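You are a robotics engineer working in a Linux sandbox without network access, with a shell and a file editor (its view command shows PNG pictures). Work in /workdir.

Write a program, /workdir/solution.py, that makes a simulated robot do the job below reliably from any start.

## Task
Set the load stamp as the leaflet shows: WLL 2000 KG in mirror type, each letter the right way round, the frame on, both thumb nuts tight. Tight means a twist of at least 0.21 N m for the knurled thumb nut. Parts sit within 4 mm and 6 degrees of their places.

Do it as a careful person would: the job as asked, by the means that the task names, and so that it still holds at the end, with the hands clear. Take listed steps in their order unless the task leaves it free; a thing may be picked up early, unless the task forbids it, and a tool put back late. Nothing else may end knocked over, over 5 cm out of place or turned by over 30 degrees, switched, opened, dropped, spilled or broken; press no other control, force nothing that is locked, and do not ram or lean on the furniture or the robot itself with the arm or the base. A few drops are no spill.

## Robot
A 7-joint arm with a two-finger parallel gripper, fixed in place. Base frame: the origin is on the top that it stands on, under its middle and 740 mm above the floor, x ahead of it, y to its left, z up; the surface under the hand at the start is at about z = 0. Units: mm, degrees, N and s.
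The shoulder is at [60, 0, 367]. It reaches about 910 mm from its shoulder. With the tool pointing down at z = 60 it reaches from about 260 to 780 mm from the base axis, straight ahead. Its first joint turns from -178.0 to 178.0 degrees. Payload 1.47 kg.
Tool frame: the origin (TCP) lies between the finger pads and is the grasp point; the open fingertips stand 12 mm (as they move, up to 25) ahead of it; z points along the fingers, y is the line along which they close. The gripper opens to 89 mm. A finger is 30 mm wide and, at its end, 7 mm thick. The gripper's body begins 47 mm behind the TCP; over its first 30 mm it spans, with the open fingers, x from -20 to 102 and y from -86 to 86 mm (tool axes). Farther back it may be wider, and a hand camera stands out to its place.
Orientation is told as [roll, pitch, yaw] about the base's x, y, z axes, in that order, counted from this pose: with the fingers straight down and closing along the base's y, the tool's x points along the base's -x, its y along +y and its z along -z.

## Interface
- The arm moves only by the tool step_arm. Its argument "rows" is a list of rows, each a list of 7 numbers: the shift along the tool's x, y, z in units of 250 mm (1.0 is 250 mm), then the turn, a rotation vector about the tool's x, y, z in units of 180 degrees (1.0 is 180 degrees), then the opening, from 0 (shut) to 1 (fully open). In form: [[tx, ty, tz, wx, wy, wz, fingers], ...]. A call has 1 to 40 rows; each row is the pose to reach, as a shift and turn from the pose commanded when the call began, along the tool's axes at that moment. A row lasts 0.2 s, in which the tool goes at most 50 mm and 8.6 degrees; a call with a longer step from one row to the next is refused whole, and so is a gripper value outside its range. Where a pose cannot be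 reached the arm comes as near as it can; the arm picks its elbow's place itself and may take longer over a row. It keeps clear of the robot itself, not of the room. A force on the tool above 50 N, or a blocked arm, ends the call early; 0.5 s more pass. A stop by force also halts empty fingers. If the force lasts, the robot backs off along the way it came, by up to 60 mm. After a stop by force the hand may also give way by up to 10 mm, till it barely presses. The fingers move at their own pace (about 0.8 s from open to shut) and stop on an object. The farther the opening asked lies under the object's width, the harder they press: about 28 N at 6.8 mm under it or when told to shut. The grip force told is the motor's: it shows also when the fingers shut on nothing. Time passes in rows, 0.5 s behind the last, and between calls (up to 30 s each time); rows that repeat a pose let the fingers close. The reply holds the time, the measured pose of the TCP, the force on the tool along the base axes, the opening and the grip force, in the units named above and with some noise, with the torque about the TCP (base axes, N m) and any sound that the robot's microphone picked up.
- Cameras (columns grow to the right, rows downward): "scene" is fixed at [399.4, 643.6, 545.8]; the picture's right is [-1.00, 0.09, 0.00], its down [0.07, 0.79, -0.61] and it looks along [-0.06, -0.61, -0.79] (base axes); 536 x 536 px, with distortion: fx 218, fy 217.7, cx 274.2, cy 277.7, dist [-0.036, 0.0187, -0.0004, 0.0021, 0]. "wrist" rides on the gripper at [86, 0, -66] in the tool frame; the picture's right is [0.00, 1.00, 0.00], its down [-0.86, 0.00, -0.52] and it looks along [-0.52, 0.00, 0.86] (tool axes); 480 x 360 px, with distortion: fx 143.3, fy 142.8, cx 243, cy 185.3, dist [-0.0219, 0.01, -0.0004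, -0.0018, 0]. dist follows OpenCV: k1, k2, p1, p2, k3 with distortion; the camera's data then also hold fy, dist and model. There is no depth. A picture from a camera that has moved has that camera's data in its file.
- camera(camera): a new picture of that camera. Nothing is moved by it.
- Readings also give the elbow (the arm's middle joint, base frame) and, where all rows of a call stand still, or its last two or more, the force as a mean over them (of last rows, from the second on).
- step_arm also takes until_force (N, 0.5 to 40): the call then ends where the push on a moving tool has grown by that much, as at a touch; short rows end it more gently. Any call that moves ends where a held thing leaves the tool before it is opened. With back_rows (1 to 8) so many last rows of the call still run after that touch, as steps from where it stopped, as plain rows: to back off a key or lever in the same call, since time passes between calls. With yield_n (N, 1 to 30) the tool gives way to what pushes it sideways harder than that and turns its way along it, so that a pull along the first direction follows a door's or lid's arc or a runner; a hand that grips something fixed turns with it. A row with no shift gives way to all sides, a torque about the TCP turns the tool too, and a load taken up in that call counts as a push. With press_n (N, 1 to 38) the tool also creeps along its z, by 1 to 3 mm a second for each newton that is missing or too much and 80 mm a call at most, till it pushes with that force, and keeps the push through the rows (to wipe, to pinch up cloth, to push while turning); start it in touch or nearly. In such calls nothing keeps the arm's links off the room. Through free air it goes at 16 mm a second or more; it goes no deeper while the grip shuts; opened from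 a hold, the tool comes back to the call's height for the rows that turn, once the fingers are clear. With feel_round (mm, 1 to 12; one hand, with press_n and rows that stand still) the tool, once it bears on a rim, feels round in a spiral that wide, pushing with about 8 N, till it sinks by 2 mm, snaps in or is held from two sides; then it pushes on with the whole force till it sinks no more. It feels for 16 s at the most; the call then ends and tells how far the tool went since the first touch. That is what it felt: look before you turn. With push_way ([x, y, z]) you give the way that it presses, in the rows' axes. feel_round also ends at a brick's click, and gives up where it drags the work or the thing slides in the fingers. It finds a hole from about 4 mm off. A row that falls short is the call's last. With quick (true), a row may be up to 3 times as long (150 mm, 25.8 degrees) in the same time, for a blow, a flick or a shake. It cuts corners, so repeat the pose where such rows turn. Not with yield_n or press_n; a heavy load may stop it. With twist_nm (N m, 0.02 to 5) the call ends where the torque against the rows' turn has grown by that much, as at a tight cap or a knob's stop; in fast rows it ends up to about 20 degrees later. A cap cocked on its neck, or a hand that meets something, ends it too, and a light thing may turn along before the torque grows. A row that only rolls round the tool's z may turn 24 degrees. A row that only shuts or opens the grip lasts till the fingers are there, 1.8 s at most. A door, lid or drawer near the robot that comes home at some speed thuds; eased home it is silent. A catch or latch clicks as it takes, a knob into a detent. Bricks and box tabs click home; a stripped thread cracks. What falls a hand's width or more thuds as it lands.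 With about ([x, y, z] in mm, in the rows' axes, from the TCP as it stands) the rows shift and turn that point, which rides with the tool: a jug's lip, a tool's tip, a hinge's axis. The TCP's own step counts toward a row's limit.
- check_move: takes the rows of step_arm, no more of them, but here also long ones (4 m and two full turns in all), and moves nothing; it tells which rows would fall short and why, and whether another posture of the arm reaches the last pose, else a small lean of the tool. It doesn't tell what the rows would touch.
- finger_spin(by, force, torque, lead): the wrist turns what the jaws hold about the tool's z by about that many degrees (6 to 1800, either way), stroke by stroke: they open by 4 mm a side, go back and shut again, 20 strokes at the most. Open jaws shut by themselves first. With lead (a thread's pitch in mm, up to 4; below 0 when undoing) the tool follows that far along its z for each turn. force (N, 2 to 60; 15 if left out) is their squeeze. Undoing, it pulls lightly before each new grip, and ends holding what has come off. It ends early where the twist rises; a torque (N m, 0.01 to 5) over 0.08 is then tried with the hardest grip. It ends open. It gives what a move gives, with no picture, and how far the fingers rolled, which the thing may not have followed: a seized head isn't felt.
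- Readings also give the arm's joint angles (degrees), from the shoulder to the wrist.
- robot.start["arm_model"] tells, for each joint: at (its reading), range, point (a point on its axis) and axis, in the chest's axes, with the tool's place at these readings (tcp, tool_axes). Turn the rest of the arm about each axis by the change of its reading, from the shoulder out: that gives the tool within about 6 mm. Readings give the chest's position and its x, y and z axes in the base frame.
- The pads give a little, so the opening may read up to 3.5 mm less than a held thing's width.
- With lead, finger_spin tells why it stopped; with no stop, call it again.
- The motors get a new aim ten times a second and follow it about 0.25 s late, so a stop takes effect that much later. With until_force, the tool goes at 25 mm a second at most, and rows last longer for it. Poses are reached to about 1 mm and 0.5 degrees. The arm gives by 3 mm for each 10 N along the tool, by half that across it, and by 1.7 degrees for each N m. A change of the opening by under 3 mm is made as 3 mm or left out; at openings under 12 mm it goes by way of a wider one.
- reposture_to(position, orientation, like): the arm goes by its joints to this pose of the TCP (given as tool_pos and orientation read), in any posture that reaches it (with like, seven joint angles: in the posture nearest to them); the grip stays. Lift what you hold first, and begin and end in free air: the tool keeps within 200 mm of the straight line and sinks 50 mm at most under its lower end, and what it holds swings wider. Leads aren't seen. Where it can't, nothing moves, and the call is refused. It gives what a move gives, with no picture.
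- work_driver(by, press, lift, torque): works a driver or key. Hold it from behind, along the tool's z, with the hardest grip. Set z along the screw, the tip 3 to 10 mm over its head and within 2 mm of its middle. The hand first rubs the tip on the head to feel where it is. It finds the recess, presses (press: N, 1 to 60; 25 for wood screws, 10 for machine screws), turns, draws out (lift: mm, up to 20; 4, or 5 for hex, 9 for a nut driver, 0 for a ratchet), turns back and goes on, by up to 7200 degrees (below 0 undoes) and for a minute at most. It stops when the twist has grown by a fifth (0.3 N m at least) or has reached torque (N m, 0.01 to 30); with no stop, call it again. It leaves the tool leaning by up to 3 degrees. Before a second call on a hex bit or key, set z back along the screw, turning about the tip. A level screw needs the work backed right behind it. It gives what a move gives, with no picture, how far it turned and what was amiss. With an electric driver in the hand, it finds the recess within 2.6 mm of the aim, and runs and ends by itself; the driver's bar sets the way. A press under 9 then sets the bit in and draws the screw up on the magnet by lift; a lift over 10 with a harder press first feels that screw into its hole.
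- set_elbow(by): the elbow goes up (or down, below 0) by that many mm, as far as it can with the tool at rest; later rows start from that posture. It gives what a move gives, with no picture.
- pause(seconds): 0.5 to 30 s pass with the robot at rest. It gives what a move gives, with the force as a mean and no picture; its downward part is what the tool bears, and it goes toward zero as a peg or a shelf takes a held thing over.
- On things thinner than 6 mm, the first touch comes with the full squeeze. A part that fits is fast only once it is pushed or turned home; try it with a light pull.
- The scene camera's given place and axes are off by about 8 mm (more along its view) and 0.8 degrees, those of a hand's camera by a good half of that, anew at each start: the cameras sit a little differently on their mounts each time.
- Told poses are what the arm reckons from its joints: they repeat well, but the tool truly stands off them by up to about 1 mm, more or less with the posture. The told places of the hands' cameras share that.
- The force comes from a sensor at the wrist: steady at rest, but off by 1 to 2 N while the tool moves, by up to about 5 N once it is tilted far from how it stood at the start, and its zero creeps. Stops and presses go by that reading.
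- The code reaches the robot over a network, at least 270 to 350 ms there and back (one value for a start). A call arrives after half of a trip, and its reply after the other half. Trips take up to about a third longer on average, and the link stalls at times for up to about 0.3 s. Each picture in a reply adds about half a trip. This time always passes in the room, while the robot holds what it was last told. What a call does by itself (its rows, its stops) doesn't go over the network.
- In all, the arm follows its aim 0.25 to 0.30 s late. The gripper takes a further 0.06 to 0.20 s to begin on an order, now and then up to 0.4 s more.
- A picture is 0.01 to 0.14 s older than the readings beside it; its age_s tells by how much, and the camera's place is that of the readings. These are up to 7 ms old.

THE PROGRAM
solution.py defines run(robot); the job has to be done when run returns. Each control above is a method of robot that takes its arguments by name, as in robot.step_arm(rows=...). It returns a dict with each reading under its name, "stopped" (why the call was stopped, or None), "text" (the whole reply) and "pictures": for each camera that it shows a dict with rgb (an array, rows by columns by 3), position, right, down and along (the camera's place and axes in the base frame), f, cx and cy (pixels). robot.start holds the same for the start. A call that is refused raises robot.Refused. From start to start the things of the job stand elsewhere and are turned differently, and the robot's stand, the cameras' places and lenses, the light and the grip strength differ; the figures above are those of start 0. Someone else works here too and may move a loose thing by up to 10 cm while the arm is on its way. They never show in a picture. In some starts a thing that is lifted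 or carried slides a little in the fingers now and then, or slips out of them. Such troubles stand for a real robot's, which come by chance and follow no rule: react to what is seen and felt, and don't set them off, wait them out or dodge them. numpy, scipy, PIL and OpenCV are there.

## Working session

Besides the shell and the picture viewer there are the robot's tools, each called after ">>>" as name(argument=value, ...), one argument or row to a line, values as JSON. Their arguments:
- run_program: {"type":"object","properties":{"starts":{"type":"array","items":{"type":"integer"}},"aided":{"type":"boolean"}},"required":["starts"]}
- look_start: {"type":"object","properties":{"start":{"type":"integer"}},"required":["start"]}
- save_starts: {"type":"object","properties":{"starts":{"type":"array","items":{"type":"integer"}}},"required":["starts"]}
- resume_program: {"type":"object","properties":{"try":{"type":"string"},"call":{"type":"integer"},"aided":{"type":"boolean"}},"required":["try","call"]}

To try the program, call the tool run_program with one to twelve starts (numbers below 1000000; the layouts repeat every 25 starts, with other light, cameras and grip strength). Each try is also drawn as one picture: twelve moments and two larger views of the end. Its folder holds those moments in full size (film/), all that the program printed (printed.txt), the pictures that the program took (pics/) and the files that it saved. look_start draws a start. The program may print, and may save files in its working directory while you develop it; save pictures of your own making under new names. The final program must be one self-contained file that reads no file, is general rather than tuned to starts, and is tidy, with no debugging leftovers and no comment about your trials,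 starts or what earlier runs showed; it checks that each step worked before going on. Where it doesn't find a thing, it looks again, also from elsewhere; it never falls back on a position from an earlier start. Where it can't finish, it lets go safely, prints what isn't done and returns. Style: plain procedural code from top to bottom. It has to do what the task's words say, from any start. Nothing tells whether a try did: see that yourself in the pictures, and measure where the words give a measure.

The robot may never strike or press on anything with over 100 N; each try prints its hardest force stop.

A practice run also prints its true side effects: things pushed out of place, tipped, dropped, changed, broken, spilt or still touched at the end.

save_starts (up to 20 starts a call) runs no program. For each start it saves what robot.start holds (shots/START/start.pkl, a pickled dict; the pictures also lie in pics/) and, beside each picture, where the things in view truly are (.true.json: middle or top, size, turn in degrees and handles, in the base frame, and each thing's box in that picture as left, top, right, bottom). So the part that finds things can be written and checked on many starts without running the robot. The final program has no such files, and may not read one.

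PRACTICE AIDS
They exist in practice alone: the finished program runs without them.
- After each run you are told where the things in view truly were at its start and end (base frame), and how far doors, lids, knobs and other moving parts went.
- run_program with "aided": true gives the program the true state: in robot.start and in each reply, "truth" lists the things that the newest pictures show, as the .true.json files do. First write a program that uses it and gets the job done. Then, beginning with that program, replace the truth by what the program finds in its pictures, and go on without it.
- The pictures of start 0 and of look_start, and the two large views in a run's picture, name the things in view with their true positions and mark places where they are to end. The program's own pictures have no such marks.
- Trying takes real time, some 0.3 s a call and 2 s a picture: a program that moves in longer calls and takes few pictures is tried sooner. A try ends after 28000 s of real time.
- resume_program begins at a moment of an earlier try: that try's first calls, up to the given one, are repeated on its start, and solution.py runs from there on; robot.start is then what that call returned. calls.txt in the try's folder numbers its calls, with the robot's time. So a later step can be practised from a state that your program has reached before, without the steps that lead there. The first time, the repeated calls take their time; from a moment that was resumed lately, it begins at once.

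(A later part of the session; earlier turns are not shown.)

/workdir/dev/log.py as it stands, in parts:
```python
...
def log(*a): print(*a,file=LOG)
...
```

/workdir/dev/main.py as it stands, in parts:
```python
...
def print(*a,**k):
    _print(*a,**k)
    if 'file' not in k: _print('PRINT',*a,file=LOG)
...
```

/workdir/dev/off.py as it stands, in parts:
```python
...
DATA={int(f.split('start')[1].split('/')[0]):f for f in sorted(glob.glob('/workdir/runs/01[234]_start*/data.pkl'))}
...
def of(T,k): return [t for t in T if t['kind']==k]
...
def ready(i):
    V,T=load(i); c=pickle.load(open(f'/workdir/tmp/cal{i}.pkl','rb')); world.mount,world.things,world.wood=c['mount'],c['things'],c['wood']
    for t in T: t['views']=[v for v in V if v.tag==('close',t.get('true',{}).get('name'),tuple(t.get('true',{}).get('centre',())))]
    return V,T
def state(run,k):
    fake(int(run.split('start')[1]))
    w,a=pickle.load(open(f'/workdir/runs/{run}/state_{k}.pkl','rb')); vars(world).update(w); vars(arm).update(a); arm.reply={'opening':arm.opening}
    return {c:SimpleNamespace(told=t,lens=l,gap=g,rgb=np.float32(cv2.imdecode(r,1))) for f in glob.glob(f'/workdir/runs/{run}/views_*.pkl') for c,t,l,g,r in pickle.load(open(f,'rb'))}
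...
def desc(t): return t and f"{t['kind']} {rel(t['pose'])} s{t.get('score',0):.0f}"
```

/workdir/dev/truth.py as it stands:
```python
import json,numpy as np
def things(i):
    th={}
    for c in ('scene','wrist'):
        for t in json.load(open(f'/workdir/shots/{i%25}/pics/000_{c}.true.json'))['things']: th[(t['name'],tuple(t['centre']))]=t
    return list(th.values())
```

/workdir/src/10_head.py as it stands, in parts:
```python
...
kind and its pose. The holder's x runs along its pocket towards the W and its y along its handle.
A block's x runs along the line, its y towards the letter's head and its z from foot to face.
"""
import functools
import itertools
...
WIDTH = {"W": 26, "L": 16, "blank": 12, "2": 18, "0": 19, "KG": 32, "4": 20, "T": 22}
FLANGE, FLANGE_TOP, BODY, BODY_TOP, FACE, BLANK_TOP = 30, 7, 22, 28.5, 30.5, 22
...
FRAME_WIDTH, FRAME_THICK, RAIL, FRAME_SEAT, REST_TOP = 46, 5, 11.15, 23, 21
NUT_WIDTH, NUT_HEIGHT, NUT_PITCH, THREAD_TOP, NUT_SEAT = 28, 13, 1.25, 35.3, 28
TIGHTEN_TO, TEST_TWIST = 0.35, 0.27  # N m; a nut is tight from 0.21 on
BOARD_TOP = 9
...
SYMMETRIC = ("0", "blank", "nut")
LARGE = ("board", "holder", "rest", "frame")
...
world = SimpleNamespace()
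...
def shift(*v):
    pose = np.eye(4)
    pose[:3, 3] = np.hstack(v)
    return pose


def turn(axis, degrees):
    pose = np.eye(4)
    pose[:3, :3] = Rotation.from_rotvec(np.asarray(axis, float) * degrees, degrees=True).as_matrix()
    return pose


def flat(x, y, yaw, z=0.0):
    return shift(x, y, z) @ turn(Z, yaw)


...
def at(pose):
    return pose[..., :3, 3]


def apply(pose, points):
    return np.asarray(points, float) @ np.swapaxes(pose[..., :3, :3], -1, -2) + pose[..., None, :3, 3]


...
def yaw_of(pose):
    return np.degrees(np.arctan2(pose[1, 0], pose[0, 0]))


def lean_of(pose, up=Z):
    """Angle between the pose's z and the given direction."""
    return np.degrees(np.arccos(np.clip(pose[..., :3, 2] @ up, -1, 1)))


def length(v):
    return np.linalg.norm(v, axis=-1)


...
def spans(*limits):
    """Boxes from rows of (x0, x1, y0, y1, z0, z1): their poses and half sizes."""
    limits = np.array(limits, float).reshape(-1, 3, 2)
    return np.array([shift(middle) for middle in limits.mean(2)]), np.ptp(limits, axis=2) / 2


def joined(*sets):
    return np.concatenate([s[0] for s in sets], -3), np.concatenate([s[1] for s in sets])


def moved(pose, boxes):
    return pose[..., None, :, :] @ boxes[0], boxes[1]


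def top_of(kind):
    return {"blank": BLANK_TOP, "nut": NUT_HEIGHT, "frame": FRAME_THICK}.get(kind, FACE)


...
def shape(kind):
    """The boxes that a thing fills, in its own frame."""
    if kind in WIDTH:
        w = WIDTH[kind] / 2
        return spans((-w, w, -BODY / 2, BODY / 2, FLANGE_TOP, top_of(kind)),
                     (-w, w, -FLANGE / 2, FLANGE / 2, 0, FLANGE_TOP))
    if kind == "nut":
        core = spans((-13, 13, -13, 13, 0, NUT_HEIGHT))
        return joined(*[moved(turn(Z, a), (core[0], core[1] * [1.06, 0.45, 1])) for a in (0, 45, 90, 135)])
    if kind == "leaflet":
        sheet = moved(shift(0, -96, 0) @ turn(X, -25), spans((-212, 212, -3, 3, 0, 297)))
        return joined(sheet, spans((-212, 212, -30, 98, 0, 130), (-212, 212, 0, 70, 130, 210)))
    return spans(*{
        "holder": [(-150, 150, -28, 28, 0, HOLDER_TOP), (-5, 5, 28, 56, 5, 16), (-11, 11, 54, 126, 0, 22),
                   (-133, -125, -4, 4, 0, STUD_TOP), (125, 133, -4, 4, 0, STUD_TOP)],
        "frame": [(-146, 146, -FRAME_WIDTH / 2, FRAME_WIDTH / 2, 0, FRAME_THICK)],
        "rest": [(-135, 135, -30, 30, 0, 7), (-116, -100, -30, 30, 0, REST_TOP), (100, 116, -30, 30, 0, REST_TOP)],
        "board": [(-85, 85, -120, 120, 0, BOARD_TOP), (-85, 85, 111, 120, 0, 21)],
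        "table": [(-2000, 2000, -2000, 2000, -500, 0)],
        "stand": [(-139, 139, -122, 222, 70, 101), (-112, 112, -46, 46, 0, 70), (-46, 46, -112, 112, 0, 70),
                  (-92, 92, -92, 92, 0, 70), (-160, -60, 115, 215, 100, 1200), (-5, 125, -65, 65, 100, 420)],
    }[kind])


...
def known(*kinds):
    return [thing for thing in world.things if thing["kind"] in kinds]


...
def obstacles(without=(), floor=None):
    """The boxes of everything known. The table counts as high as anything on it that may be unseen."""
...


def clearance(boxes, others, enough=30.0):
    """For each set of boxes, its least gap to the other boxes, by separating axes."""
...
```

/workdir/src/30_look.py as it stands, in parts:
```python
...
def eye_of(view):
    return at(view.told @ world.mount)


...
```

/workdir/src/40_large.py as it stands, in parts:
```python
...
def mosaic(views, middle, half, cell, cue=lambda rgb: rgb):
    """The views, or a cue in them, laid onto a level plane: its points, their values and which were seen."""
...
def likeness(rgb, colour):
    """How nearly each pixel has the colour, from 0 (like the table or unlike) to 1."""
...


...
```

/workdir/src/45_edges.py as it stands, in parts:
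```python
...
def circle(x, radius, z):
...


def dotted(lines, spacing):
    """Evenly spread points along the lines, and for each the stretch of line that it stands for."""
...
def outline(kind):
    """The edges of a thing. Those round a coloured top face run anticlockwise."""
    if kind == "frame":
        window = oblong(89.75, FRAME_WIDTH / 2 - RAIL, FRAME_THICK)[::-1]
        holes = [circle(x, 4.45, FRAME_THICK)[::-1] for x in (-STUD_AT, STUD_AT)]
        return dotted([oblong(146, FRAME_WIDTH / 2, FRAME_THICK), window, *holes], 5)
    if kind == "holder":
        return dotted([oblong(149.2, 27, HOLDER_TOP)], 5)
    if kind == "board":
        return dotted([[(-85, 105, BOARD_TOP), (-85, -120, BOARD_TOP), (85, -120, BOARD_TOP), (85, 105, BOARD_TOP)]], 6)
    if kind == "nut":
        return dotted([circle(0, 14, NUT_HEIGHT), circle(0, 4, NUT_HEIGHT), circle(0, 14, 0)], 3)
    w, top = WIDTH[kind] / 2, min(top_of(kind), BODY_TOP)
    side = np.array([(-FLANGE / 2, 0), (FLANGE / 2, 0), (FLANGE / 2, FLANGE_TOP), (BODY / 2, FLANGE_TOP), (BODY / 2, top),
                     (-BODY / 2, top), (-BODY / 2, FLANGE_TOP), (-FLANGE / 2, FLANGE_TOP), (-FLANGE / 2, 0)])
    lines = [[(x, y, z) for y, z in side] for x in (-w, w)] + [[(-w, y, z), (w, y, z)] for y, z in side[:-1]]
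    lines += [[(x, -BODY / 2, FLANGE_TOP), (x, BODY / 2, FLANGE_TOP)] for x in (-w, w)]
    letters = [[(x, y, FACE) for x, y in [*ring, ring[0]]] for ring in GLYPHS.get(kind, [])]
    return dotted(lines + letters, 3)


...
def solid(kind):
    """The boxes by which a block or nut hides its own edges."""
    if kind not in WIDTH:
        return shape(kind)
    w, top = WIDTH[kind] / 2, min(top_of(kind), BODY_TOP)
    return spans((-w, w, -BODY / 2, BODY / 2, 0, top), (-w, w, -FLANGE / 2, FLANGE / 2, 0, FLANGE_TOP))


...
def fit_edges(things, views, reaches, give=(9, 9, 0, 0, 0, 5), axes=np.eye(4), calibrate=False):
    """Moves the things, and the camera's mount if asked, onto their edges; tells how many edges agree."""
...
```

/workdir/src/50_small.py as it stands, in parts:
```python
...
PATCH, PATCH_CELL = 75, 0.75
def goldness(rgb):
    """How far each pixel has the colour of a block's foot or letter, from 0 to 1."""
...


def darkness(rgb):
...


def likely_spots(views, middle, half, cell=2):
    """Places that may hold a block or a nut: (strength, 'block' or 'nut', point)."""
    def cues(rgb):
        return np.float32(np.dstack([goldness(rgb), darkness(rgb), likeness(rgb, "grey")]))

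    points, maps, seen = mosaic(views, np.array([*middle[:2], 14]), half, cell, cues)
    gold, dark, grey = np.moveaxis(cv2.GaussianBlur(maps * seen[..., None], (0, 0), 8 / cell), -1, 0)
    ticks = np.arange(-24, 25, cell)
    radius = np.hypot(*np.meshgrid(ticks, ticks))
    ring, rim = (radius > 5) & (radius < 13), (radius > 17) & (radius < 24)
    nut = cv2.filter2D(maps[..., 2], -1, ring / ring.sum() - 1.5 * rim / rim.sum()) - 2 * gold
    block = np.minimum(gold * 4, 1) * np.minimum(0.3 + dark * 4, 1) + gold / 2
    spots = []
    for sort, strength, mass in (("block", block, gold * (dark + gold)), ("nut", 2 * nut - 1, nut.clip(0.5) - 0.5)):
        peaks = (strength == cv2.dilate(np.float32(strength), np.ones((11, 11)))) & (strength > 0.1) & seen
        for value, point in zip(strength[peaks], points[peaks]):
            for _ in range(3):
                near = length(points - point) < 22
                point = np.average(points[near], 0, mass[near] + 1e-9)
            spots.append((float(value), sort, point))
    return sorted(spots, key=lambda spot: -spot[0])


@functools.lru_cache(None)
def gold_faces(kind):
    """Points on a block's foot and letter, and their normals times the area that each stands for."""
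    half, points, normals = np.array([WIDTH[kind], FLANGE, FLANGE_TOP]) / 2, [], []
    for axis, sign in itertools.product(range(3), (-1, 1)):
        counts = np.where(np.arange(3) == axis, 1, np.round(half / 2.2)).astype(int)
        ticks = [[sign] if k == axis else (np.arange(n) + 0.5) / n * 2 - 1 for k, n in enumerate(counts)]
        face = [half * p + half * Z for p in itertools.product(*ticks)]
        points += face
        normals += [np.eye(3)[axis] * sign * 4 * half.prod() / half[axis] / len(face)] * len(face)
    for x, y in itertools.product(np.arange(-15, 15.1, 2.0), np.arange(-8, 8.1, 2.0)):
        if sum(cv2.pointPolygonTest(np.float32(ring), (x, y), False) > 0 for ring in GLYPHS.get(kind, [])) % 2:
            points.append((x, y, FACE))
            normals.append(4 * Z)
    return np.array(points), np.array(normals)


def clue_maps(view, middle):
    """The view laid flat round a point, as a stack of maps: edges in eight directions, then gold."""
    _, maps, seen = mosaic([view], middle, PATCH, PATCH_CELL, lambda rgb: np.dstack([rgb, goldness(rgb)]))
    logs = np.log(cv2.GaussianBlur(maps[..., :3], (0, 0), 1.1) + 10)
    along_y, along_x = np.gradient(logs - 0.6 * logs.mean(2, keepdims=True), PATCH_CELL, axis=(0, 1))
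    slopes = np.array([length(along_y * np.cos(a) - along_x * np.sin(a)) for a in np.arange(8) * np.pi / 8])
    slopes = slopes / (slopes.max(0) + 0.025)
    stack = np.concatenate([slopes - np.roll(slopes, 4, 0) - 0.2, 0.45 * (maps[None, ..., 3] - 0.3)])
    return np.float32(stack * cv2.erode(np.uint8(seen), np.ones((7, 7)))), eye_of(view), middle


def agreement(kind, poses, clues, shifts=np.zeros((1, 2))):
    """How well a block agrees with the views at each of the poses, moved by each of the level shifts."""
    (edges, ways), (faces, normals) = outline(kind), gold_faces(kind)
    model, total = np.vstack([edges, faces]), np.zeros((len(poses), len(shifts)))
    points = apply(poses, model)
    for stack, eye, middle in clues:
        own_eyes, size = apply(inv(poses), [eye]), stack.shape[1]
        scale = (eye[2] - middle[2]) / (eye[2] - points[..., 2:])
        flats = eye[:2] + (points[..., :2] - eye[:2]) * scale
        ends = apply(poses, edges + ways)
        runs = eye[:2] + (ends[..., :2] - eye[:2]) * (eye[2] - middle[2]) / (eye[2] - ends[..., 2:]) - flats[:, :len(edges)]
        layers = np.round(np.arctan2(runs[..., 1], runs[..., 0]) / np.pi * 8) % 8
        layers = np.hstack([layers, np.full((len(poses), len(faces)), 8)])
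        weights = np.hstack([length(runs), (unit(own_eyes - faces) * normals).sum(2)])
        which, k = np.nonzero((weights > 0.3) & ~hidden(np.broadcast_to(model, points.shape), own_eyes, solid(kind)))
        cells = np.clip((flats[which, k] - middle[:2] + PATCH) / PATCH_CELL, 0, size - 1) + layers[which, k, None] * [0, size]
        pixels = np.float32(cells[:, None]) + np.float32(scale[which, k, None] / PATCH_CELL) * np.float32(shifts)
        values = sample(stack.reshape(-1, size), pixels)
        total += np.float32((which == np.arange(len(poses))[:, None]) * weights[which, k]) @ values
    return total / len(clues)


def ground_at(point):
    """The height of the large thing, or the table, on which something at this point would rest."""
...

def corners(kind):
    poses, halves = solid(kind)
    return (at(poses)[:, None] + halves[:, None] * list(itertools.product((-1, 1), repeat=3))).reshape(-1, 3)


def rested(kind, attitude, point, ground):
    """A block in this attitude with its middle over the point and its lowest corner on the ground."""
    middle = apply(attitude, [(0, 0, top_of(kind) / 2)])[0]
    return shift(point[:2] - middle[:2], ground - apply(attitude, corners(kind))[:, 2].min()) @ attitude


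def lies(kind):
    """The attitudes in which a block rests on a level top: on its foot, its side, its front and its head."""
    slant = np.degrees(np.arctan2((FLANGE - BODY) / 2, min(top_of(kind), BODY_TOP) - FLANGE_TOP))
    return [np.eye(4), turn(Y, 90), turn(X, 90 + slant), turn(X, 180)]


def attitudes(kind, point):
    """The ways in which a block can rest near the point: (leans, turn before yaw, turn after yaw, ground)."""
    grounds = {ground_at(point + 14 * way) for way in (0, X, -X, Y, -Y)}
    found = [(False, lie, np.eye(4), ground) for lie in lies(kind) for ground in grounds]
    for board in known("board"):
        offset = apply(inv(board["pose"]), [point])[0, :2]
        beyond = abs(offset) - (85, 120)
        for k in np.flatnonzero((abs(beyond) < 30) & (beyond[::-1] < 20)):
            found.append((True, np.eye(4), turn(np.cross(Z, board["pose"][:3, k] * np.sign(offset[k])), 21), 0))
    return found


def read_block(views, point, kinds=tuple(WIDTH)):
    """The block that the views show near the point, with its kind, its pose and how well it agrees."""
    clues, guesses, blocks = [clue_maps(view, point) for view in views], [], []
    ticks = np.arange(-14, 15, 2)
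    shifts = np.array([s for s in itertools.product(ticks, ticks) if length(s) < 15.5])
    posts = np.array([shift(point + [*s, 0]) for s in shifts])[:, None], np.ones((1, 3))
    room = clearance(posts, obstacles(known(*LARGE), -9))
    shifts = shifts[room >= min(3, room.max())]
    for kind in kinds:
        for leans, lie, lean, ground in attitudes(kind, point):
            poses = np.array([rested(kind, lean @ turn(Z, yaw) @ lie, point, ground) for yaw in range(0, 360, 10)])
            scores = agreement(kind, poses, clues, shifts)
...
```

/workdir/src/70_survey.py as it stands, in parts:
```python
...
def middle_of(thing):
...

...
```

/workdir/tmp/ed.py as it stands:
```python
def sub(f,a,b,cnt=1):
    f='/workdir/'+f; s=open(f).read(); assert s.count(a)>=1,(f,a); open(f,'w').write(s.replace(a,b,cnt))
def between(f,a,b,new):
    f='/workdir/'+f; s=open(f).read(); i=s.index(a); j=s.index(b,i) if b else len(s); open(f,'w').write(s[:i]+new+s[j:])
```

```bash
cd /workdir && cp -r src tmp/src_ctx5 && cat tmp/m10.py | head -40 && cat > tmp/e1.py <<'E'
exec(open('/workdir/tmp/ed.py').read())
sub('src/10_head.py','NUT_WIDTH, NUT_HEIGHT, NUT_PITCH, THREAD_TOP, NUT_SEAT = 28, 13, 1.25, 35.3, 28\nTIGHTEN_TO, TEST_TWIST = 0.35, 0.27  # N m; a nut is tight from 0.21 on',
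 'NUT_WIDTH, NUT_HEIGHT, HUB_WIDTH, HUB_HEIGHT, NUT_PITCH, THREAD_TOP, NUT_SEAT = 28, 13, 16, 4, 1.25, 35.3, 28\nTIGHT = 0.27  # N m, with a margin over the 0.21 that is asked for')
sub('src/10_head.py','''A block's x runs along the line, its y towards the letter's head and its z from foot to face.
''','''A block's x runs along the line, its y towards the letter's head and its z from foot to face.
A nut's z runs from its hub to its knurled head. Blocks and nuts together are called parts.
''')
sub('src/10_head.py','''def top_of(kind):''','''def octagon(width, low, high):
    """Boxes that nearly fill an upright cylinder."""
    strip = spans((-0.462 * width, 0.462 * width, -0.191 * width, 0.191 * width, low, high))
    return joined(*[moved(turn(Z, angle), strip) for angle in (0, 45, 90, 135)])


def top_of(kind):''')
between('src/10_head.py','        core = spans((-13','    if kind == "leaflet"','        return octagon(NUT_WIDTH + 2, 0, NUT_HEIGHT)\n')
sub('src/45_edges.py','''        return dotted([circle(0, 14, NUT_HEIGHT), circle(0, 4, NUT_HEIGHT), circle(0, 14, 0)], 3)''',
'''        rims = [(NUT_WIDTH, NUT_HEIGHT), (NUT_WIDTH, HUB_HEIGHT), (HUB_WIDTH, HUB_HEIGHT), (HUB_WIDTH, 0)]
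        return dotted([circle(0, width / 2, z) for width, z in [*rims, (8, 0), (8, NUT_HEIGHT)]], 3)''')
sub('src/45_edges.py','''    """The boxes by which a block or nut hides its own edges."""
    if kind not in WIDTH:
        return shape(kind)''','''    """The boxes by which a part hides its own edges."""
    if kind == "nut":
        return joined(octagon(NUT_WIDTH, HUB_HEIGHT, NUT_HEIGHT), octagon(HUB_WIDTH, 0, NUT_HEIGHT))''')
f='src/50_small.py'
sub(f,'''    half, points, normals = np.array([WIDTH[kind]''','''    if kind == "nut":
        return np.zeros((2, 0, 3))
    half, points, normals = np.array([WIDTH[kind]''')
sub(f,'How well a block agrees','How well a part agrees')
between(f,'def corners(kind):',None,'''def corners(kind):
    poses, halves = solid(kind)
    return apply(poses, halves[:, None] * list(itertools.product((-1, 1), repeat=3))).reshape(-1, 3)


def rested(kind, attitude, point, ground):
    """A part in this attitude with its middle over the point and its lowest corner on the ground."""
    middle = apply(attitude, [(0, 0, top_of(kind) / 2)])[0]
    return shift(point[:2] - middle[:2], ground - apply(attitude, corners(kind))[:, 2].min()) @ attitude


def lies(kind):
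    """The attitudes in which a part rests on a level top: on its foot, its side, its front and its head."""
    if kind == "nut":
        return [np.eye(4), turn(Y, 90), turn(X, 180)]
    slant = np.degrees(np.arctan2((FLANGE - BODY) / 2, min(top_of(kind), BODY_TOP) - FLANGE_TOP))
    return [np.eye(4), turn(Y, 90), turn(X, 90 + slant), turn(X, 180)]


def attitudes(kind, point):
    """The ways in which a part can rest near the point, level or leaning on a step: (leans, attitude, ground)."""
    near, wide = ({ground_at(point + far * way) for way in (0, X, -X, Y, -Y)} for far in (14, 32))
    leanings = [turn(axis, angle) for axis in (Y, X)[:1 + (kind in WIDTH)] for angle in (22, 45, 68, 120, 140, 158)]
    return ([(False, lie, ground) for lie in lies(kind) for ground in near]
            + [(True, leaning, ground) for leaning in leanings for ground in near if ground < max(wide)])


def read_part(views, point, kinds):
    """The part that the views show near the point, with its kind, its pose and how well it agrees."""
    clues, guesses = [clue_maps(view, point) for view in views], {False: [], True: []}
    ticks = np.arange(-14, 15, 2)
    shifts = np.array([s for s in itertools.product(ticks, ticks) if length(s) < 15.5])
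    posts = np.array([shift(point + [*s, 0]) for s in shifts])[:, None], np.ones((1, 3))
    room = clearance(posts, obstacles(known(*LARGE), -9))
    shifts = shifts[room >= min(3, room.max())]
    for kind in kinds:
        for leans, attitude, ground in attitudes(kind, point):
            poses = np.array([rested(kind, turn(Z, yaw) @ attitude, point, ground) for yaw in range(0, 360, 10)])
            scores = agreement(kind, poses, clues, shifts)
            best, moved_by = np.unravel_index(scores.argmax(), scores.shape)
            guesses[leans].append({"kind": kind, "pose": shift(shifts[moved_by], 0) @ poses[best], "score": scores.max()})
    level, leaning = ([refined(dict(guess, pose=guess["pose"] @ turn(Z, half_turn)), leans, views, clues)
                       for guess in best_first(guesses[leans])[:8] for half_turn in (0, 180)] for leans in guesses)
    leaning.append(refined(dict(best_first(level)[0]), True, views, clues))
    leaning = [part for part in leaning if min(abs(lean_of(part["pose"]) - lean_of(lie)) for lie in lies(part["kind"])) > 6]
    return best_first(level + leaning)[0]


def best_first(parts):
    return sorted(parts, key=lambda part: -part["score"])


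def refined(part, leans, views, clues):
    spin = 8 * (part["kind"] in WIDTH or lean_of(part["pose"]) % 180 > 1)
    fit_edges([part], views, (3, 2, 1.5) if leans else (3, 1.5), (5, 5, 3 * leans, 8 * leans, 8 * leans, spin))
    part["score"] = agreement(part["kind"], part["pose"][None], clues)[0, 0] * (0.93 if leans else 1)
    return part
''')
E
python3 tmp/e1.py
```

```text
exec(open('dev/off.py').read())
R=[]
for i in [int(a) for a in sys.argv[2:]]:
    V,T=ready(i); H=world.things[0]['pose']
    S=likely_spots([v for v in V if v.tag in('ras','cal','mid')],at(H),560)
    for t in T:
        if t['kind'] in WIDTH and t['views']:
            c=np.array(t['true']['centre']); s=min([s for s in S if s[1]=='block'],key=lambda s:length(s[2][:2]-c[:2])); t0=time.time()
            b=read_block(t['views'],s[2]); mid=apply(b['pose'],[[0,0,top_of(b['kind'])/2]])[0]
            dy=(yaw_of(b['pose'])-t['true']['yaw']+180)%360-180
            if t['kind'] in('0','blank'): dy=(dy+90)%180-90
            riv=max([r['score'] for r in world.rivals if r['kind']!=b['kind'] or (b['kind'] not in('0','blank') and abs(rotvec(inv(r['pose'])@b['pose'])).max()>25)]+[0])
            bad=b['kind']!=t['kind'] or length(mid-c)>2 or abs(lean_of(b['pose'])-t['tilt'])>3 or (t['tilt']<40 and abs(dy)>3)
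            R.append((i,t['kind'],t['tilt'],b['score'],riv,bad,length(s[2][:2]-c[:2]),time.time()-t0,b))
            if bad or t['tilt'] or riv>0.85*b['score']: print('BAD' if bad else '   ',i,t['kind'],t['tilt'],len(t['views']),'spot',round(length(s[2][:2]-c[:2])),'->',b['kind'],b['leans'],round(lean_of(b['pose'])),(mid-c).round(1),round(dy),'score',round(b['score']),round(riv),flush=True)
pickle.dump(R,open(f'tmp/R{sys.argv[1]}.pkl','wb'))
print(len(R),'bad',sum(r[5] for r in R),'time',np.mean([r[7] for r in R]),'spot',np.percentile([r[6] for r in R],[50,100]),{k:np.percentile([r[3] for r in R if r[1]==k and not r[2]],[0,50]).round().tolist() for k in WIDTH if any(r[1]==k and not r[2] for r in R)})
```

```bash
cd /workdir && nproc && python3 - <<'E'
exec(open('/workdir/tmp/ed.py').read())
sub('src/50_small.py','''    spin = 8 * (part["kind"] in WIDTH or lean_of(part["pose"]) % 180 > 1)\n''','')
sub('src/50_small.py','8 * leans, spin))','8 * leans, 8))')
E
cat > tmp/m10.py <<'E'
exec(open('dev/off.py').read())
R=[]
for i in [int(a) for a in sys.argv[2:]]:
    V,T=ready(i); H=world.things[0]['pose']; world.holder=world.things[0]
    S=likely_spots([v for v in V if v.tag in('ras','cal','mid')],at(H),560)
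    for t in T:
        if t['kind'] in (*WIDTH,'nut') and t['views']:
            nut=t['kind']=='nut'
            c=np.array(t['true']['centre']); s=min([s for s in S if (s[1]=='nut')==nut],key=lambda s:length(s[2][:2]-c[:2])); t0=time.time()
            b=read_part(t['views'],np.r_[s[2][:2],ground_at(s[2])+12],['nut'] if nut else WIDTH); mid=middle_of(b)
            dy=(yaw_of(b['pose'])-t['true']['yaw']+180)%360-180
            if t['kind'] in('0','blank'): dy=(dy+90)%180-90
            if nut: dy=0
            bad=b['kind']!=t['kind'] or length(mid-c)>2 or abs(lean_of(b['pose'])-t['tilt'])>3 or (t['tilt']<40 and abs(dy)>3)
            R.append((i,t['kind'],t['tilt'],b['score'],0,bad,length(s[2][:2]-c[:2]),time.time()-t0,b))
            if bad or t['tilt']: print('BAD' if bad else '   ',i,t['kind'],t['tilt'],len(t['views']),'spot',round(length(s[2][:2]-c[:2])),'->',b['kind'],round(lean_of(b['pose'])),(mid-c).round(1),round(dy),'score',round(b['score']),flush=True)
print(len(R),'bad',sum(r[5] for r in R),'time',np.mean([r[7] for r in R]).round(1),{k:np.percentile([r[3] for r in R if r[1]==k and not r[2]],[0,50]).round().tolist() for k in (*WIDTH,'nut') if any(r[1]==k and not r[2] for r in R)})
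E
export OMP_NUM_THREADS=1 OPENBLAS_NUM_THREADS=1
(timeout 560 python3 tmp/m10.py a 16 102 105 106 > tmp/oa.txt 2>&1 & timeout 560 python3 tmp/m10.py b 121 104 107 109 > tmp/ob.txt 2>&1 & timeout 560 python3 tmp/m10.py c 110 111 113 115 > tmp/oc.txt 2>&1 & timeout 560 python3 tmp/m10.py d 117 120 122 123 124 > tmp/od.txt 2>&1 & wait); cat tmp/o[a-d].txt
```

```text
2
    16 L 90 3 spot 11 -> L 90 [-0.3 -0.   0. ] 152 score 166
    102 L 21 3 spot 2 -> L 20 [-0.6  0.1 -0.6] 0 score 133
    102 2 22 3 spot 1 -> 2 21 [-0.5  0.5  0.2] 0 score 194
    105 0 101 3 spot 10 -> 0 101 [0.2 0.2 0.2] 2 score 163
    106 blank 90 3 spot 6 -> blank 90 [ 0.6 -0.6  0. ] -28 score 123
    106 0 90 3 spot 11 -> 0 90 [ 0.8  0.7 -0.5] -71 score 158
52 bad 0 time 7.2 {'W': [187.0, 235.0], 'L': [139.0, 167.0], 'blank': [92.0, 95.0], '2': [162.0, 174.0], '0': [171.0, 205.0], 'KG': [318.0, 333.0], '4': [184.0, 188.0], 'T': [197.0, 209.0], 'nut': [74.0, 78.0]}
    121 L 90 3 spot 11 -> L 90 [-0.6 -0.5  0. ] -9 score 132
BAD 121 0 101 3 spot 11 -> 4 101 [ 0.9 -1.2  0.2] -1 score 150
    121 KG 101 3 spot 9 -> KG 101 [ 0.5 -0.9  0.2] 0 score 199
BAD 104 L 90 1 spot 14 -> blank 90 [-3.2  2.8 -2. ] -27 score 130
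BAD 107 0 17 3 spot 1 -> 2 17 [0.7 0.9 0.4] 0 score 134
BAD 107 0 0 1 spot 2 -> 0 0 [ 0.9 -0.6  0.2] -4 score 139
    109 2 22 3 spot 1 -> 2 20 [-0.7  0.1 -1.2] -1 score 143
BAD 109 0 90 1 spot 12 -> 2 90 [-1.9 -0.1 -1. ] -29 score 166
52 bad 5 time 6.0 {'W': [223.0, 239.0], 'L': [142.0, 163.0], 'blank': [65.0, 87.0], '2': [152.0, 157.0], '0': [139.0, 203.0], 'KG': [288.0, 310.0], '4': [142.0, 193.0], 'T': [186.0, 200.0], 'nut': [75.0, 77.0]}
    110 KG 23 3 spot 3 -> KG 23 [-1.1 -0.9 -0.5] 0 score 262
BAD 111 blank 0 3 spot 13 -> blank 0 [ 1.7 -1.1 -0. ] 0 score 67
    111 0 90 3 spot 10 -> 0 90 [-0.9 -0.7 -0.5] -29 score 152
BAD 111 0 0 3 spot 5 -> 0 0 [ 1.2 -1.8  0.2] -1 score 213
BAD 113 L 0 3 spot 3 -> L 0 [-2.2  0.8  0.2] 0 score 90
    113 L 22 3 spot 2 -> L 24 [ 0.1  0.2 -0.4] 1 score 134
    115 W 101 3 spot 11 -> W 101 [1.  0.4 0.2] -2 score 195
52 bad 3 time 7.4 {'W': [194.0, 208.0], 'L': [90.0, 163.0], 'blank': [67.0, 81.0], '2': [137.0, 173.0], '0': [171.0, 204.0], 'KG': [279.0, 285.0], '4': [141.0, 187.0], 'T': [171.0, 222.0], 'nut': [64.0, 73.0]}
    117 blank 90 3 spot 6 -> blank 90 [-0.5 -0.9  0. ] -30 score 136
    117 KG 90 1 spot 7 -> KG 90 [ 1. -1.  0.] 151 score 240
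    120 blank 90 1 spot 7 -> blank 90 [-0.9  1.1  0. ] -88 score 161
BAD 120 2 90 3 spot 9 -> L 90 [-0.7  0.5 -1. ] -16 score 148
    122 0 90 3 spot 11 -> 0 90 [ 0.3 -0.5 -0.5] -29 score 168
    123 blank 23 3 spot 5 -> blank 23 [-1.1 -0.5  0.1] 0 score 76
    124 L 22 3 spot 2 -> L 21 [-0.1 -0.3 -0.2] 0 score 141
    124 L 90 3 spot 8 -> L 90 [0.1 0.8 0. ] 175 score 151
65 bad 1 time 6.9 {'W': [192.0, 226.0], 'L': [130.0, 151.0], 'blank': [54.0, 70.0], '2': [127.0, 179.0], '0': [162.0, 196.0], 'KG': [302.0, 313.0], '4': [162.0, 181.0], 'T': [162.0, 191.0], 'nut': [61.0, 75.0]}
```

```bash
cd /workdir && python3 - <<'E'
exec(open('/workdir/tmp/ed.py').read())
f='src/50_small.py'
between(f,'def attitudes(kind, point):',None,'''def attitudes(kind, point, leans):
    """The ways in which a part can rest near the point, either level or leaning on a step: (attitude, ground)."""
    near, wide = ({ground_at(point + far * way) for way in (0, X, -X, Y, -Y)} for far in (14, 32))
    if not leans:
        return list(itertools.product(lies(kind), near))
    tilts = [turn(turn(Z, way)[:3, 0], 22) for way in range(0, 360, 45)] + [turn(X, 45), turn(Y, 45)]
    return [(tilt @ lie, ground) for tilt in tilts for lie in lies(kind) for ground in near if ground < max(wide)]


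def best_first(parts):
    return sorted(parts, key=lambda part: -part["score"])


def guesses(kinds, point, leans, clues):
    """Rough poses of parts near the point, the likeliest first."""
    ticks, found = np.arange(-14, 15, 2), []
    shifts = np.array([s for s in itertools.product(ticks, ticks) if length(s) < 15.5])
    posts = np.array([shift(point + [*s, 0]) for s in shifts])[:, None], np.ones((1, 3))
    room = clearance(posts, obstacles(known(*LARGE), -9))
    shifts = shifts[room >= min(3, room.max())]
    for kind in kinds:
        for attitude, ground in attitudes(kind, point, leans):
            pose = rested(kind, attitude, np.zeros(2), ground)
            poses = np.array([flat(*point[:2], yaw) for yaw in range(0, 360, 10)]) @ pose
            scores = agreement(kind, poses, clues, shifts)
            best, moved_by = np.unravel_index(scores.argmax(), scores.shape)
            found.append({"kind": kind, "pose": shift(shifts[moved_by], 0) @ poses[best], "score": scores.max()})
    return best_first(found)


def refined(kind, pose, leans, views, clues):
    """The part fitted to its edges from this pose on, either way round; leaning ones count only if they still lean."""
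    parts = [{"kind": kind, "pose": pose @ turn(Z, half_turn)} for half_turn in (0, 180)[:2 - (kind in SYMMETRIC)]]
    for part in parts:
        fit_edges([part], views, (3, 2, 1.5) if leans else (3, 1.5), (5, 5, 3 * leans, 8 * leans, 8 * leans, 8))
        part["score"] = agreement(kind, part["pose"][None], clues)[0, 0] * (0.93 if leans else 1)
    return [part for part in parts if not leans or min(abs(lean_of(part["pose"]) - lean_of(lie)) for lie in lies(kind)) > 6]


def read_part(views, point, kinds):
    """The part that the views show near the point, with its kind, its pose and how well it agrees."""
    clues = [clue_maps(view, point) for view in views]

    def fitted(starts, leans):
        return best_first(part for start in starts for part in refined(start["kind"], start["pose"], leans, views, clues))

    level = fitted(guesses(kinds, point, False, clues)[:8], False)
    leaning = fitted(level[:1] + guesses({"W", "0", "blank", "nut"} & set(kinds), point, True, clues)[:8], True)
    leaning += fitted([dict(part, kind=kind) for part in leaning[:2] for kind in kinds], True)
    return best_first(level + leaning)[0]
''')
E
export OMP_NUM_THREADS=1 OPENBLAS_NUM_THREADS=1
sed -i 's/if bad or t\[.tilt.\]: print/if bad or 0<t["tilt"]<80: print/' tmp/m10.py
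(python3 tmp/m10.py a 16 102 105 106 110 111 113 115 124 > tmp/oa.txt 2>&1 & python3 tmp/m10.py b 121 104 107 109 117 120 122 123 > tmp/ob.txt 2>&1 & wait); cat tmp/o[ab].txt
```

```text
    102 L 21 3 spot 2 -> L 20 [-0.6  0.1 -0.5] 0 score 133
    102 2 22 3 spot 1 -> 2 21 [-0.6  0.5  0.5] 0 score 196
BAD 110 KG 23 3 spot 3 -> W 156 [-4.1 -1.3 -2.5] -90 score 117
BAD 111 blank 0 3 spot 13 -> blank 0 [ 1.7 -1.1 -0. ] 0 score 67
BAD 111 0 0 3 spot 5 -> 0 0 [ 1.2 -1.8  0.2] -1 score 213
BAD 113 L 0 3 spot 3 -> L 0 [-2.2  0.8  0.2] 0 score 90
    113 L 22 3 spot 2 -> L 24 [0.6 0.  0.3] 1 score 124
    124 L 22 3 spot 2 -> L 21 [ 0.  -0.2 -0.2] 0 score 143
117 bad 4 time 4.0 {'W': [187.0, 226.0], 'L': [90.0, 165.0], 'blank': [54.0, 82.0], '2': [137.0, 174.0], '0': [171.0, 203.0], 'KG': [279.0, 331.0], '4': [141.0, 187.0], 'T': [171.0, 214.0], 'nut': [64.0, 76.0]}
BAD 121 0 101 3 spot 11 -> 4 101 [ 0.9 -1.2  0.2] -1 score 150
BAD 104 L 90 1 spot 14 -> blank 90 [-3.2  2.8 -2. ] -178 score 130
    107 0 17 3 spot 1 -> 0 17 [0.4 0.6 0. ] 1 score 176
BAD 107 0 0 1 spot 2 -> 0 0 [ 0.9 -0.6  0.2] -4 score 139
    109 2 22 3 spot 1 -> 2 20 [-0.9  0.1 -1.1] 0 score 146
BAD 109 0 90 1 spot 12 -> 2 90 [-1.9 -0.1 -1. ] -29 score 166
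BAD 120 2 90 3 spot 9 -> L 90 [-0.7  0.5 -1. ] -16 score 148
    123 blank 23 3 spot 5 -> blank 24 [-1.1 -0.5  0.1] 0 score 77
104 bad 5 time 3.9 {'W': [192.0, 238.0], 'L': [130.0, 159.0], 'blank': [65.0, 87.0], '2': [127.0, 164.0], '0': [139.0, 197.0], 'KG': [288.0, 311.0], '4': [142.0, 190.0], 'T': [162.0, 190.0], 'nut': [61.0, 76.0]}
```

```bash
cd /workdir && python3 - <<'E'
exec(open('/workdir/tmp/ed.py').read())
f='src/50_small.py'
between(f,'def refined(kind, pose',None,'''def refined(starts, leans, views, clues):
    """The parts fitted to their edges, either way round, the best first."""
    parts = [dict(start, pose=start["pose"] @ turn(Z, half_turn)) for start in starts
             for half_turn in ([0] if start["kind"] in SYMMETRIC else [0, 180])]
    for part in parts:
        fit_edges([part], views, (3, 2, 1.5) if leans else (3, 1.5), (5, 5, 3 * leans, 8 * leans, 8 * leans, 8))
        part["score"] = agreement(part["kind"], part["pose"][None], clues)[0, 0] * (0.93 if leans else 1)
    return best_first(parts)


def is_leaning(part):
    return min(abs(lean_of(part["pose"]) - lean_of(lie)) for lie in lies(part["kind"])) > 6


def read_part(views, point, kinds):
    """The part that the views show near the point, with its kind, its pose and how well it agrees."""
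    clues = [clue_maps(view, point) for view in views]
    level = refined(guesses(kinds, point, False, clues)[:8], False, views, clues)
    leaning = refined(level[:1] + guesses(kinds, point, True, clues)[:10], True, views, clues)
    return best_first([*level, *filter(is_leaning, leaning)])[0]
''')
between(f,'def likely_spots(','@functools.lru_cache(None)\ndef gold_faces','''def edge_maps(rgb, cell):
    """For eight directions, how clearly an edge runs that way at each cell, from -1 to 1."""
    logs = np.log(rgb + 10)
    along_y, along_x = np.gradient(logs - 0.6 * logs.mean(2, keepdims=True), cell, axis=(0, 1))
    slopes = np.array([length(along_y * np.cos(a) - along_x * np.sin(a)) for a in np.arange(8) * np.pi / 8])
    slopes = slopes / (slopes.max(0) + 0.025)
    return slopes - np.roll(slopes, 4, 0)


def roundness(edges, radius):
    """How clearly a circle with a radius of so many cells runs round each cell."""
    steps = [np.int32(np.round([-radius * np.cos(a), radius * np.sin(a)])) for a in np.arange(16) * np.pi / 8]
    return np.mean([np.roll(edges[k % 8], step, (0, 1)) for k, step in enumerate(steps)], 0)


def likely_spots(views, middle, half, height=14, cell=2):
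    """Places at about this height that may hold a part: (strength, 'block' or 'nut', point)."""
    def cues(rgb):
        return np.float32(np.dstack([goldness(rgb), darkness(rgb), likeness(rgb, "grey")]))

    plane = np.array([*middle[:2], height])
    points, maps, seen = mosaic(views, plane, half, cell, cues)
    edges = edge_maps(mosaic(views, plane, half, cell)[1], cell)
    gold, dark, grey = np.moveaxis(cv2.GaussianBlur(maps * seen[..., None], (0, 0), 8 / cell), -1, 0)
    ticks = np.arange(-24, 25, cell)
    radius = np.hypot(*np.meshgrid(ticks, ticks))
    ring, rim = (radius > 5) & (radius < 13), (radius > 17) & (radius < 24)
    disc = 2 * cv2.filter2D(maps[..., 2], -1, ring / ring.sum() - 1.5 * rim / rim.sum()) - 1
    nut = roundness(edges, NUT_WIDTH / 2 / cell) + 0.5 * roundness(edges, 4 / cell) - 2 * gold
    world.disc = disc
    block = np.minimum(gold * 4, 1) * np.minimum(0.3 + dark * 4, 1) + gold / 2
    spots = []
    for sort, strength, mass in (("block", block, gold * (dark + gold)), ("nut", nut, nut.clip(0) ** 4)):
        peaks = (strength == cv2.dilate(np.float64(strength), np.ones((11, 11)))) & (strength > 0.1) & seen
        for value, point in zip(strength[peaks], points[peaks]):
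            for _ in range(3):
                near = length(points - point) < 22
                point = np.average(points[near], 0, mass[near] + 1e-9)
            spots.append((float(value), sort, point))
    return sorted(spots, key=lambda spot: -spot[0])


''')
between(f,'    logs = np.log(cv2.GaussianBlur(maps[..., :3]','    return np.float32(stack','''    edges = edge_maps(cv2.GaussianBlur(maps[..., :3], (0, 0), 1.1), PATCH_CELL)
    stack = np.concatenate([edges - 0.2, 0.45 * (maps[None, ..., 3] - 0.3)])
''')
E
cat > tmp/n4.py <<'E'
exec(open('/workdir/dev/off.py').read())
def last(run): return sorted([f.split('state_')[1][:-4] for f in glob.glob(f'/workdir/runs/{run}/state_T*.pkl')],key=lambda s:int(s[1:]))
for run,p,uv,after in (('025_start16',(643,-257,16),False,-6),('025_start11',(172.2,30.3,13),True,-3),('025_start18',(53.8,-129.5,12),True,-6)):
    L=last(run); V=state(run,L[after]); c0=int(L[after][1:]); c1=int(L[after+1][1:])
    p=apply(world.holder['pose'],[p])[0] if uv else np.array(p,float)
    for lo,hi in ((225,235),(245,330)):
        vs=[V[c] for c in sorted(V) if c0<c<c1 and lo<eye_of(V[c])[2]+0<hi+10][:12]
        if not vs: continue
        for h in (14,20):
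            t0=time.time(); S=[s for s in likely_spots(vs,at(world.holder['pose']),400,h) if s[1]=='nut']
            print(run,len(vs),h,[(round(s[0],2),int(length((s[2]-p)[:2]))) for s in S[:6]],len(S),round(time.time()-t0))
    vs=[V[c] for c in {'025_start11':(855,859,863),'025_start18':(707,711,715)}.get(run,(853,784,991))]
    print(desc(read_part(vs,np.r_[p[:2]+[4,-5],ground_at(p)+12],['nut'])))
    print('phantoms',[round(read_part(vs,p+d,['nut'])['score']) for d in ((45,0,0),(-45,0,0),(0,45,0),(0,-45,0))])
for i in list(DATA)[:17:2]:
    V,T=ready(i); S=[s for s in likely_spots([v for v in V if v.tag=='ras'],at(world.things[0]['pose']),500) if s[1]=='nut']
    print(i,[(round(s[0],2),int(min(length((s[2]-at(t['pose']))[:2]) for t in of(T,'nut')))) for s in S[:6]],len(S))
E
python3 tmp/n4.py
```

```text
025_start16 4 14 [(0.88, 1), (0.46, 63), (0.31, 64), (0.3, 336), (0.3, 286), (0.29, 372)] 281 4
025_start16 4 20 [(1.17, 0), (0.44, 64), (0.4, 64), (0.32, 230), (0.32, 329), (0.32, 217)] 284 4
025_start16 12 14 [(0.97, 1), (0.66, 322), (0.35, 63), (0.34, 462), (0.32, 431), (0.32, 237)] 406 6
025_start16 12 20 [(1.04, 0), (0.75, 322), (0.45, 64), (0.32, 421), (0.32, 211), (0.3, 206)] 415 6
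nut uvz[-191.3  -26.9   22. ] yaw60 lean180 s70
phantoms [9, 19, -12, -20]
025_start11 4 14 [(0.73, 2), (0.46, 58), (0.38, 305), (0.33, 58), (0.32, 321), (0.32, 517)] 267 3
025_start11 4 20 [(0.77, 2), (0.57, 57), (0.33, 315), (0.32, 315), (0.32, 184), (0.32, 506)] 261 3
025_start11 12 14 [(0.91, 2), (0.78, 51), (0.34, 313), (0.34, 191), (0.34, 306), (0.32, 195)] 369 5
025_start11 12 20 [(0.89, 3), (0.74, 51), (0.35, 307), (0.33, 195), (0.33, 199), (0.3, 315)] 384 5
nut uvz[168.6  29.7  18.2] yaw-90 lean151 s70
phantoms [92, 9, 30, -13]
nut uvz[  54.3 -126.9   17.6] yaw64 lean155 s82
phantoms [-12, 5, 8, 1]
16 [(1.12, 0), (1.09, 0), (0.42, 383), (0.32, 357), (0.31, 144), (0.3, 76)] 569
105 [(1.21, 0), (1.14, 0), (0.43, 347), (0.41, 160), (0.35, 84), (0.32, 547)] 471
121 [(1.15, 1), (1.12, 0), (0.37, 446), (0.34, 341), (0.31, 252), (0.31, 67)] 466
107 [(1.12, 0), (1.09, 1), (0.38, 274), (0.38, 63), (0.36, 286), (0.35, 316)] 541
110 [(1.13, 1), (1.07, 0), (0.43, 304), (0.34, 422), (0.31, 182), (0.31, 282)] 497
113 [(1.1, 1), (1.03, 1), (0.42, 225), (0.4, 409), (0.36, 367), (0.33, 80)] 516
117 [(1.12, 1), (1.08, 0), (0.39, 97), (0.34, 376), (0.34, 381), (0.33, 386)] 540
122 [(1.12, 0), (1.09, 0), (0.4, 316), (0.37, 412), (0.36, 64), (0.34, 428)] 518
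124 [(1.15, 0), (1.14, 0), (0.36, 377), (0.34, 329), (0.31, 104), (0.31, 170)] 717
```

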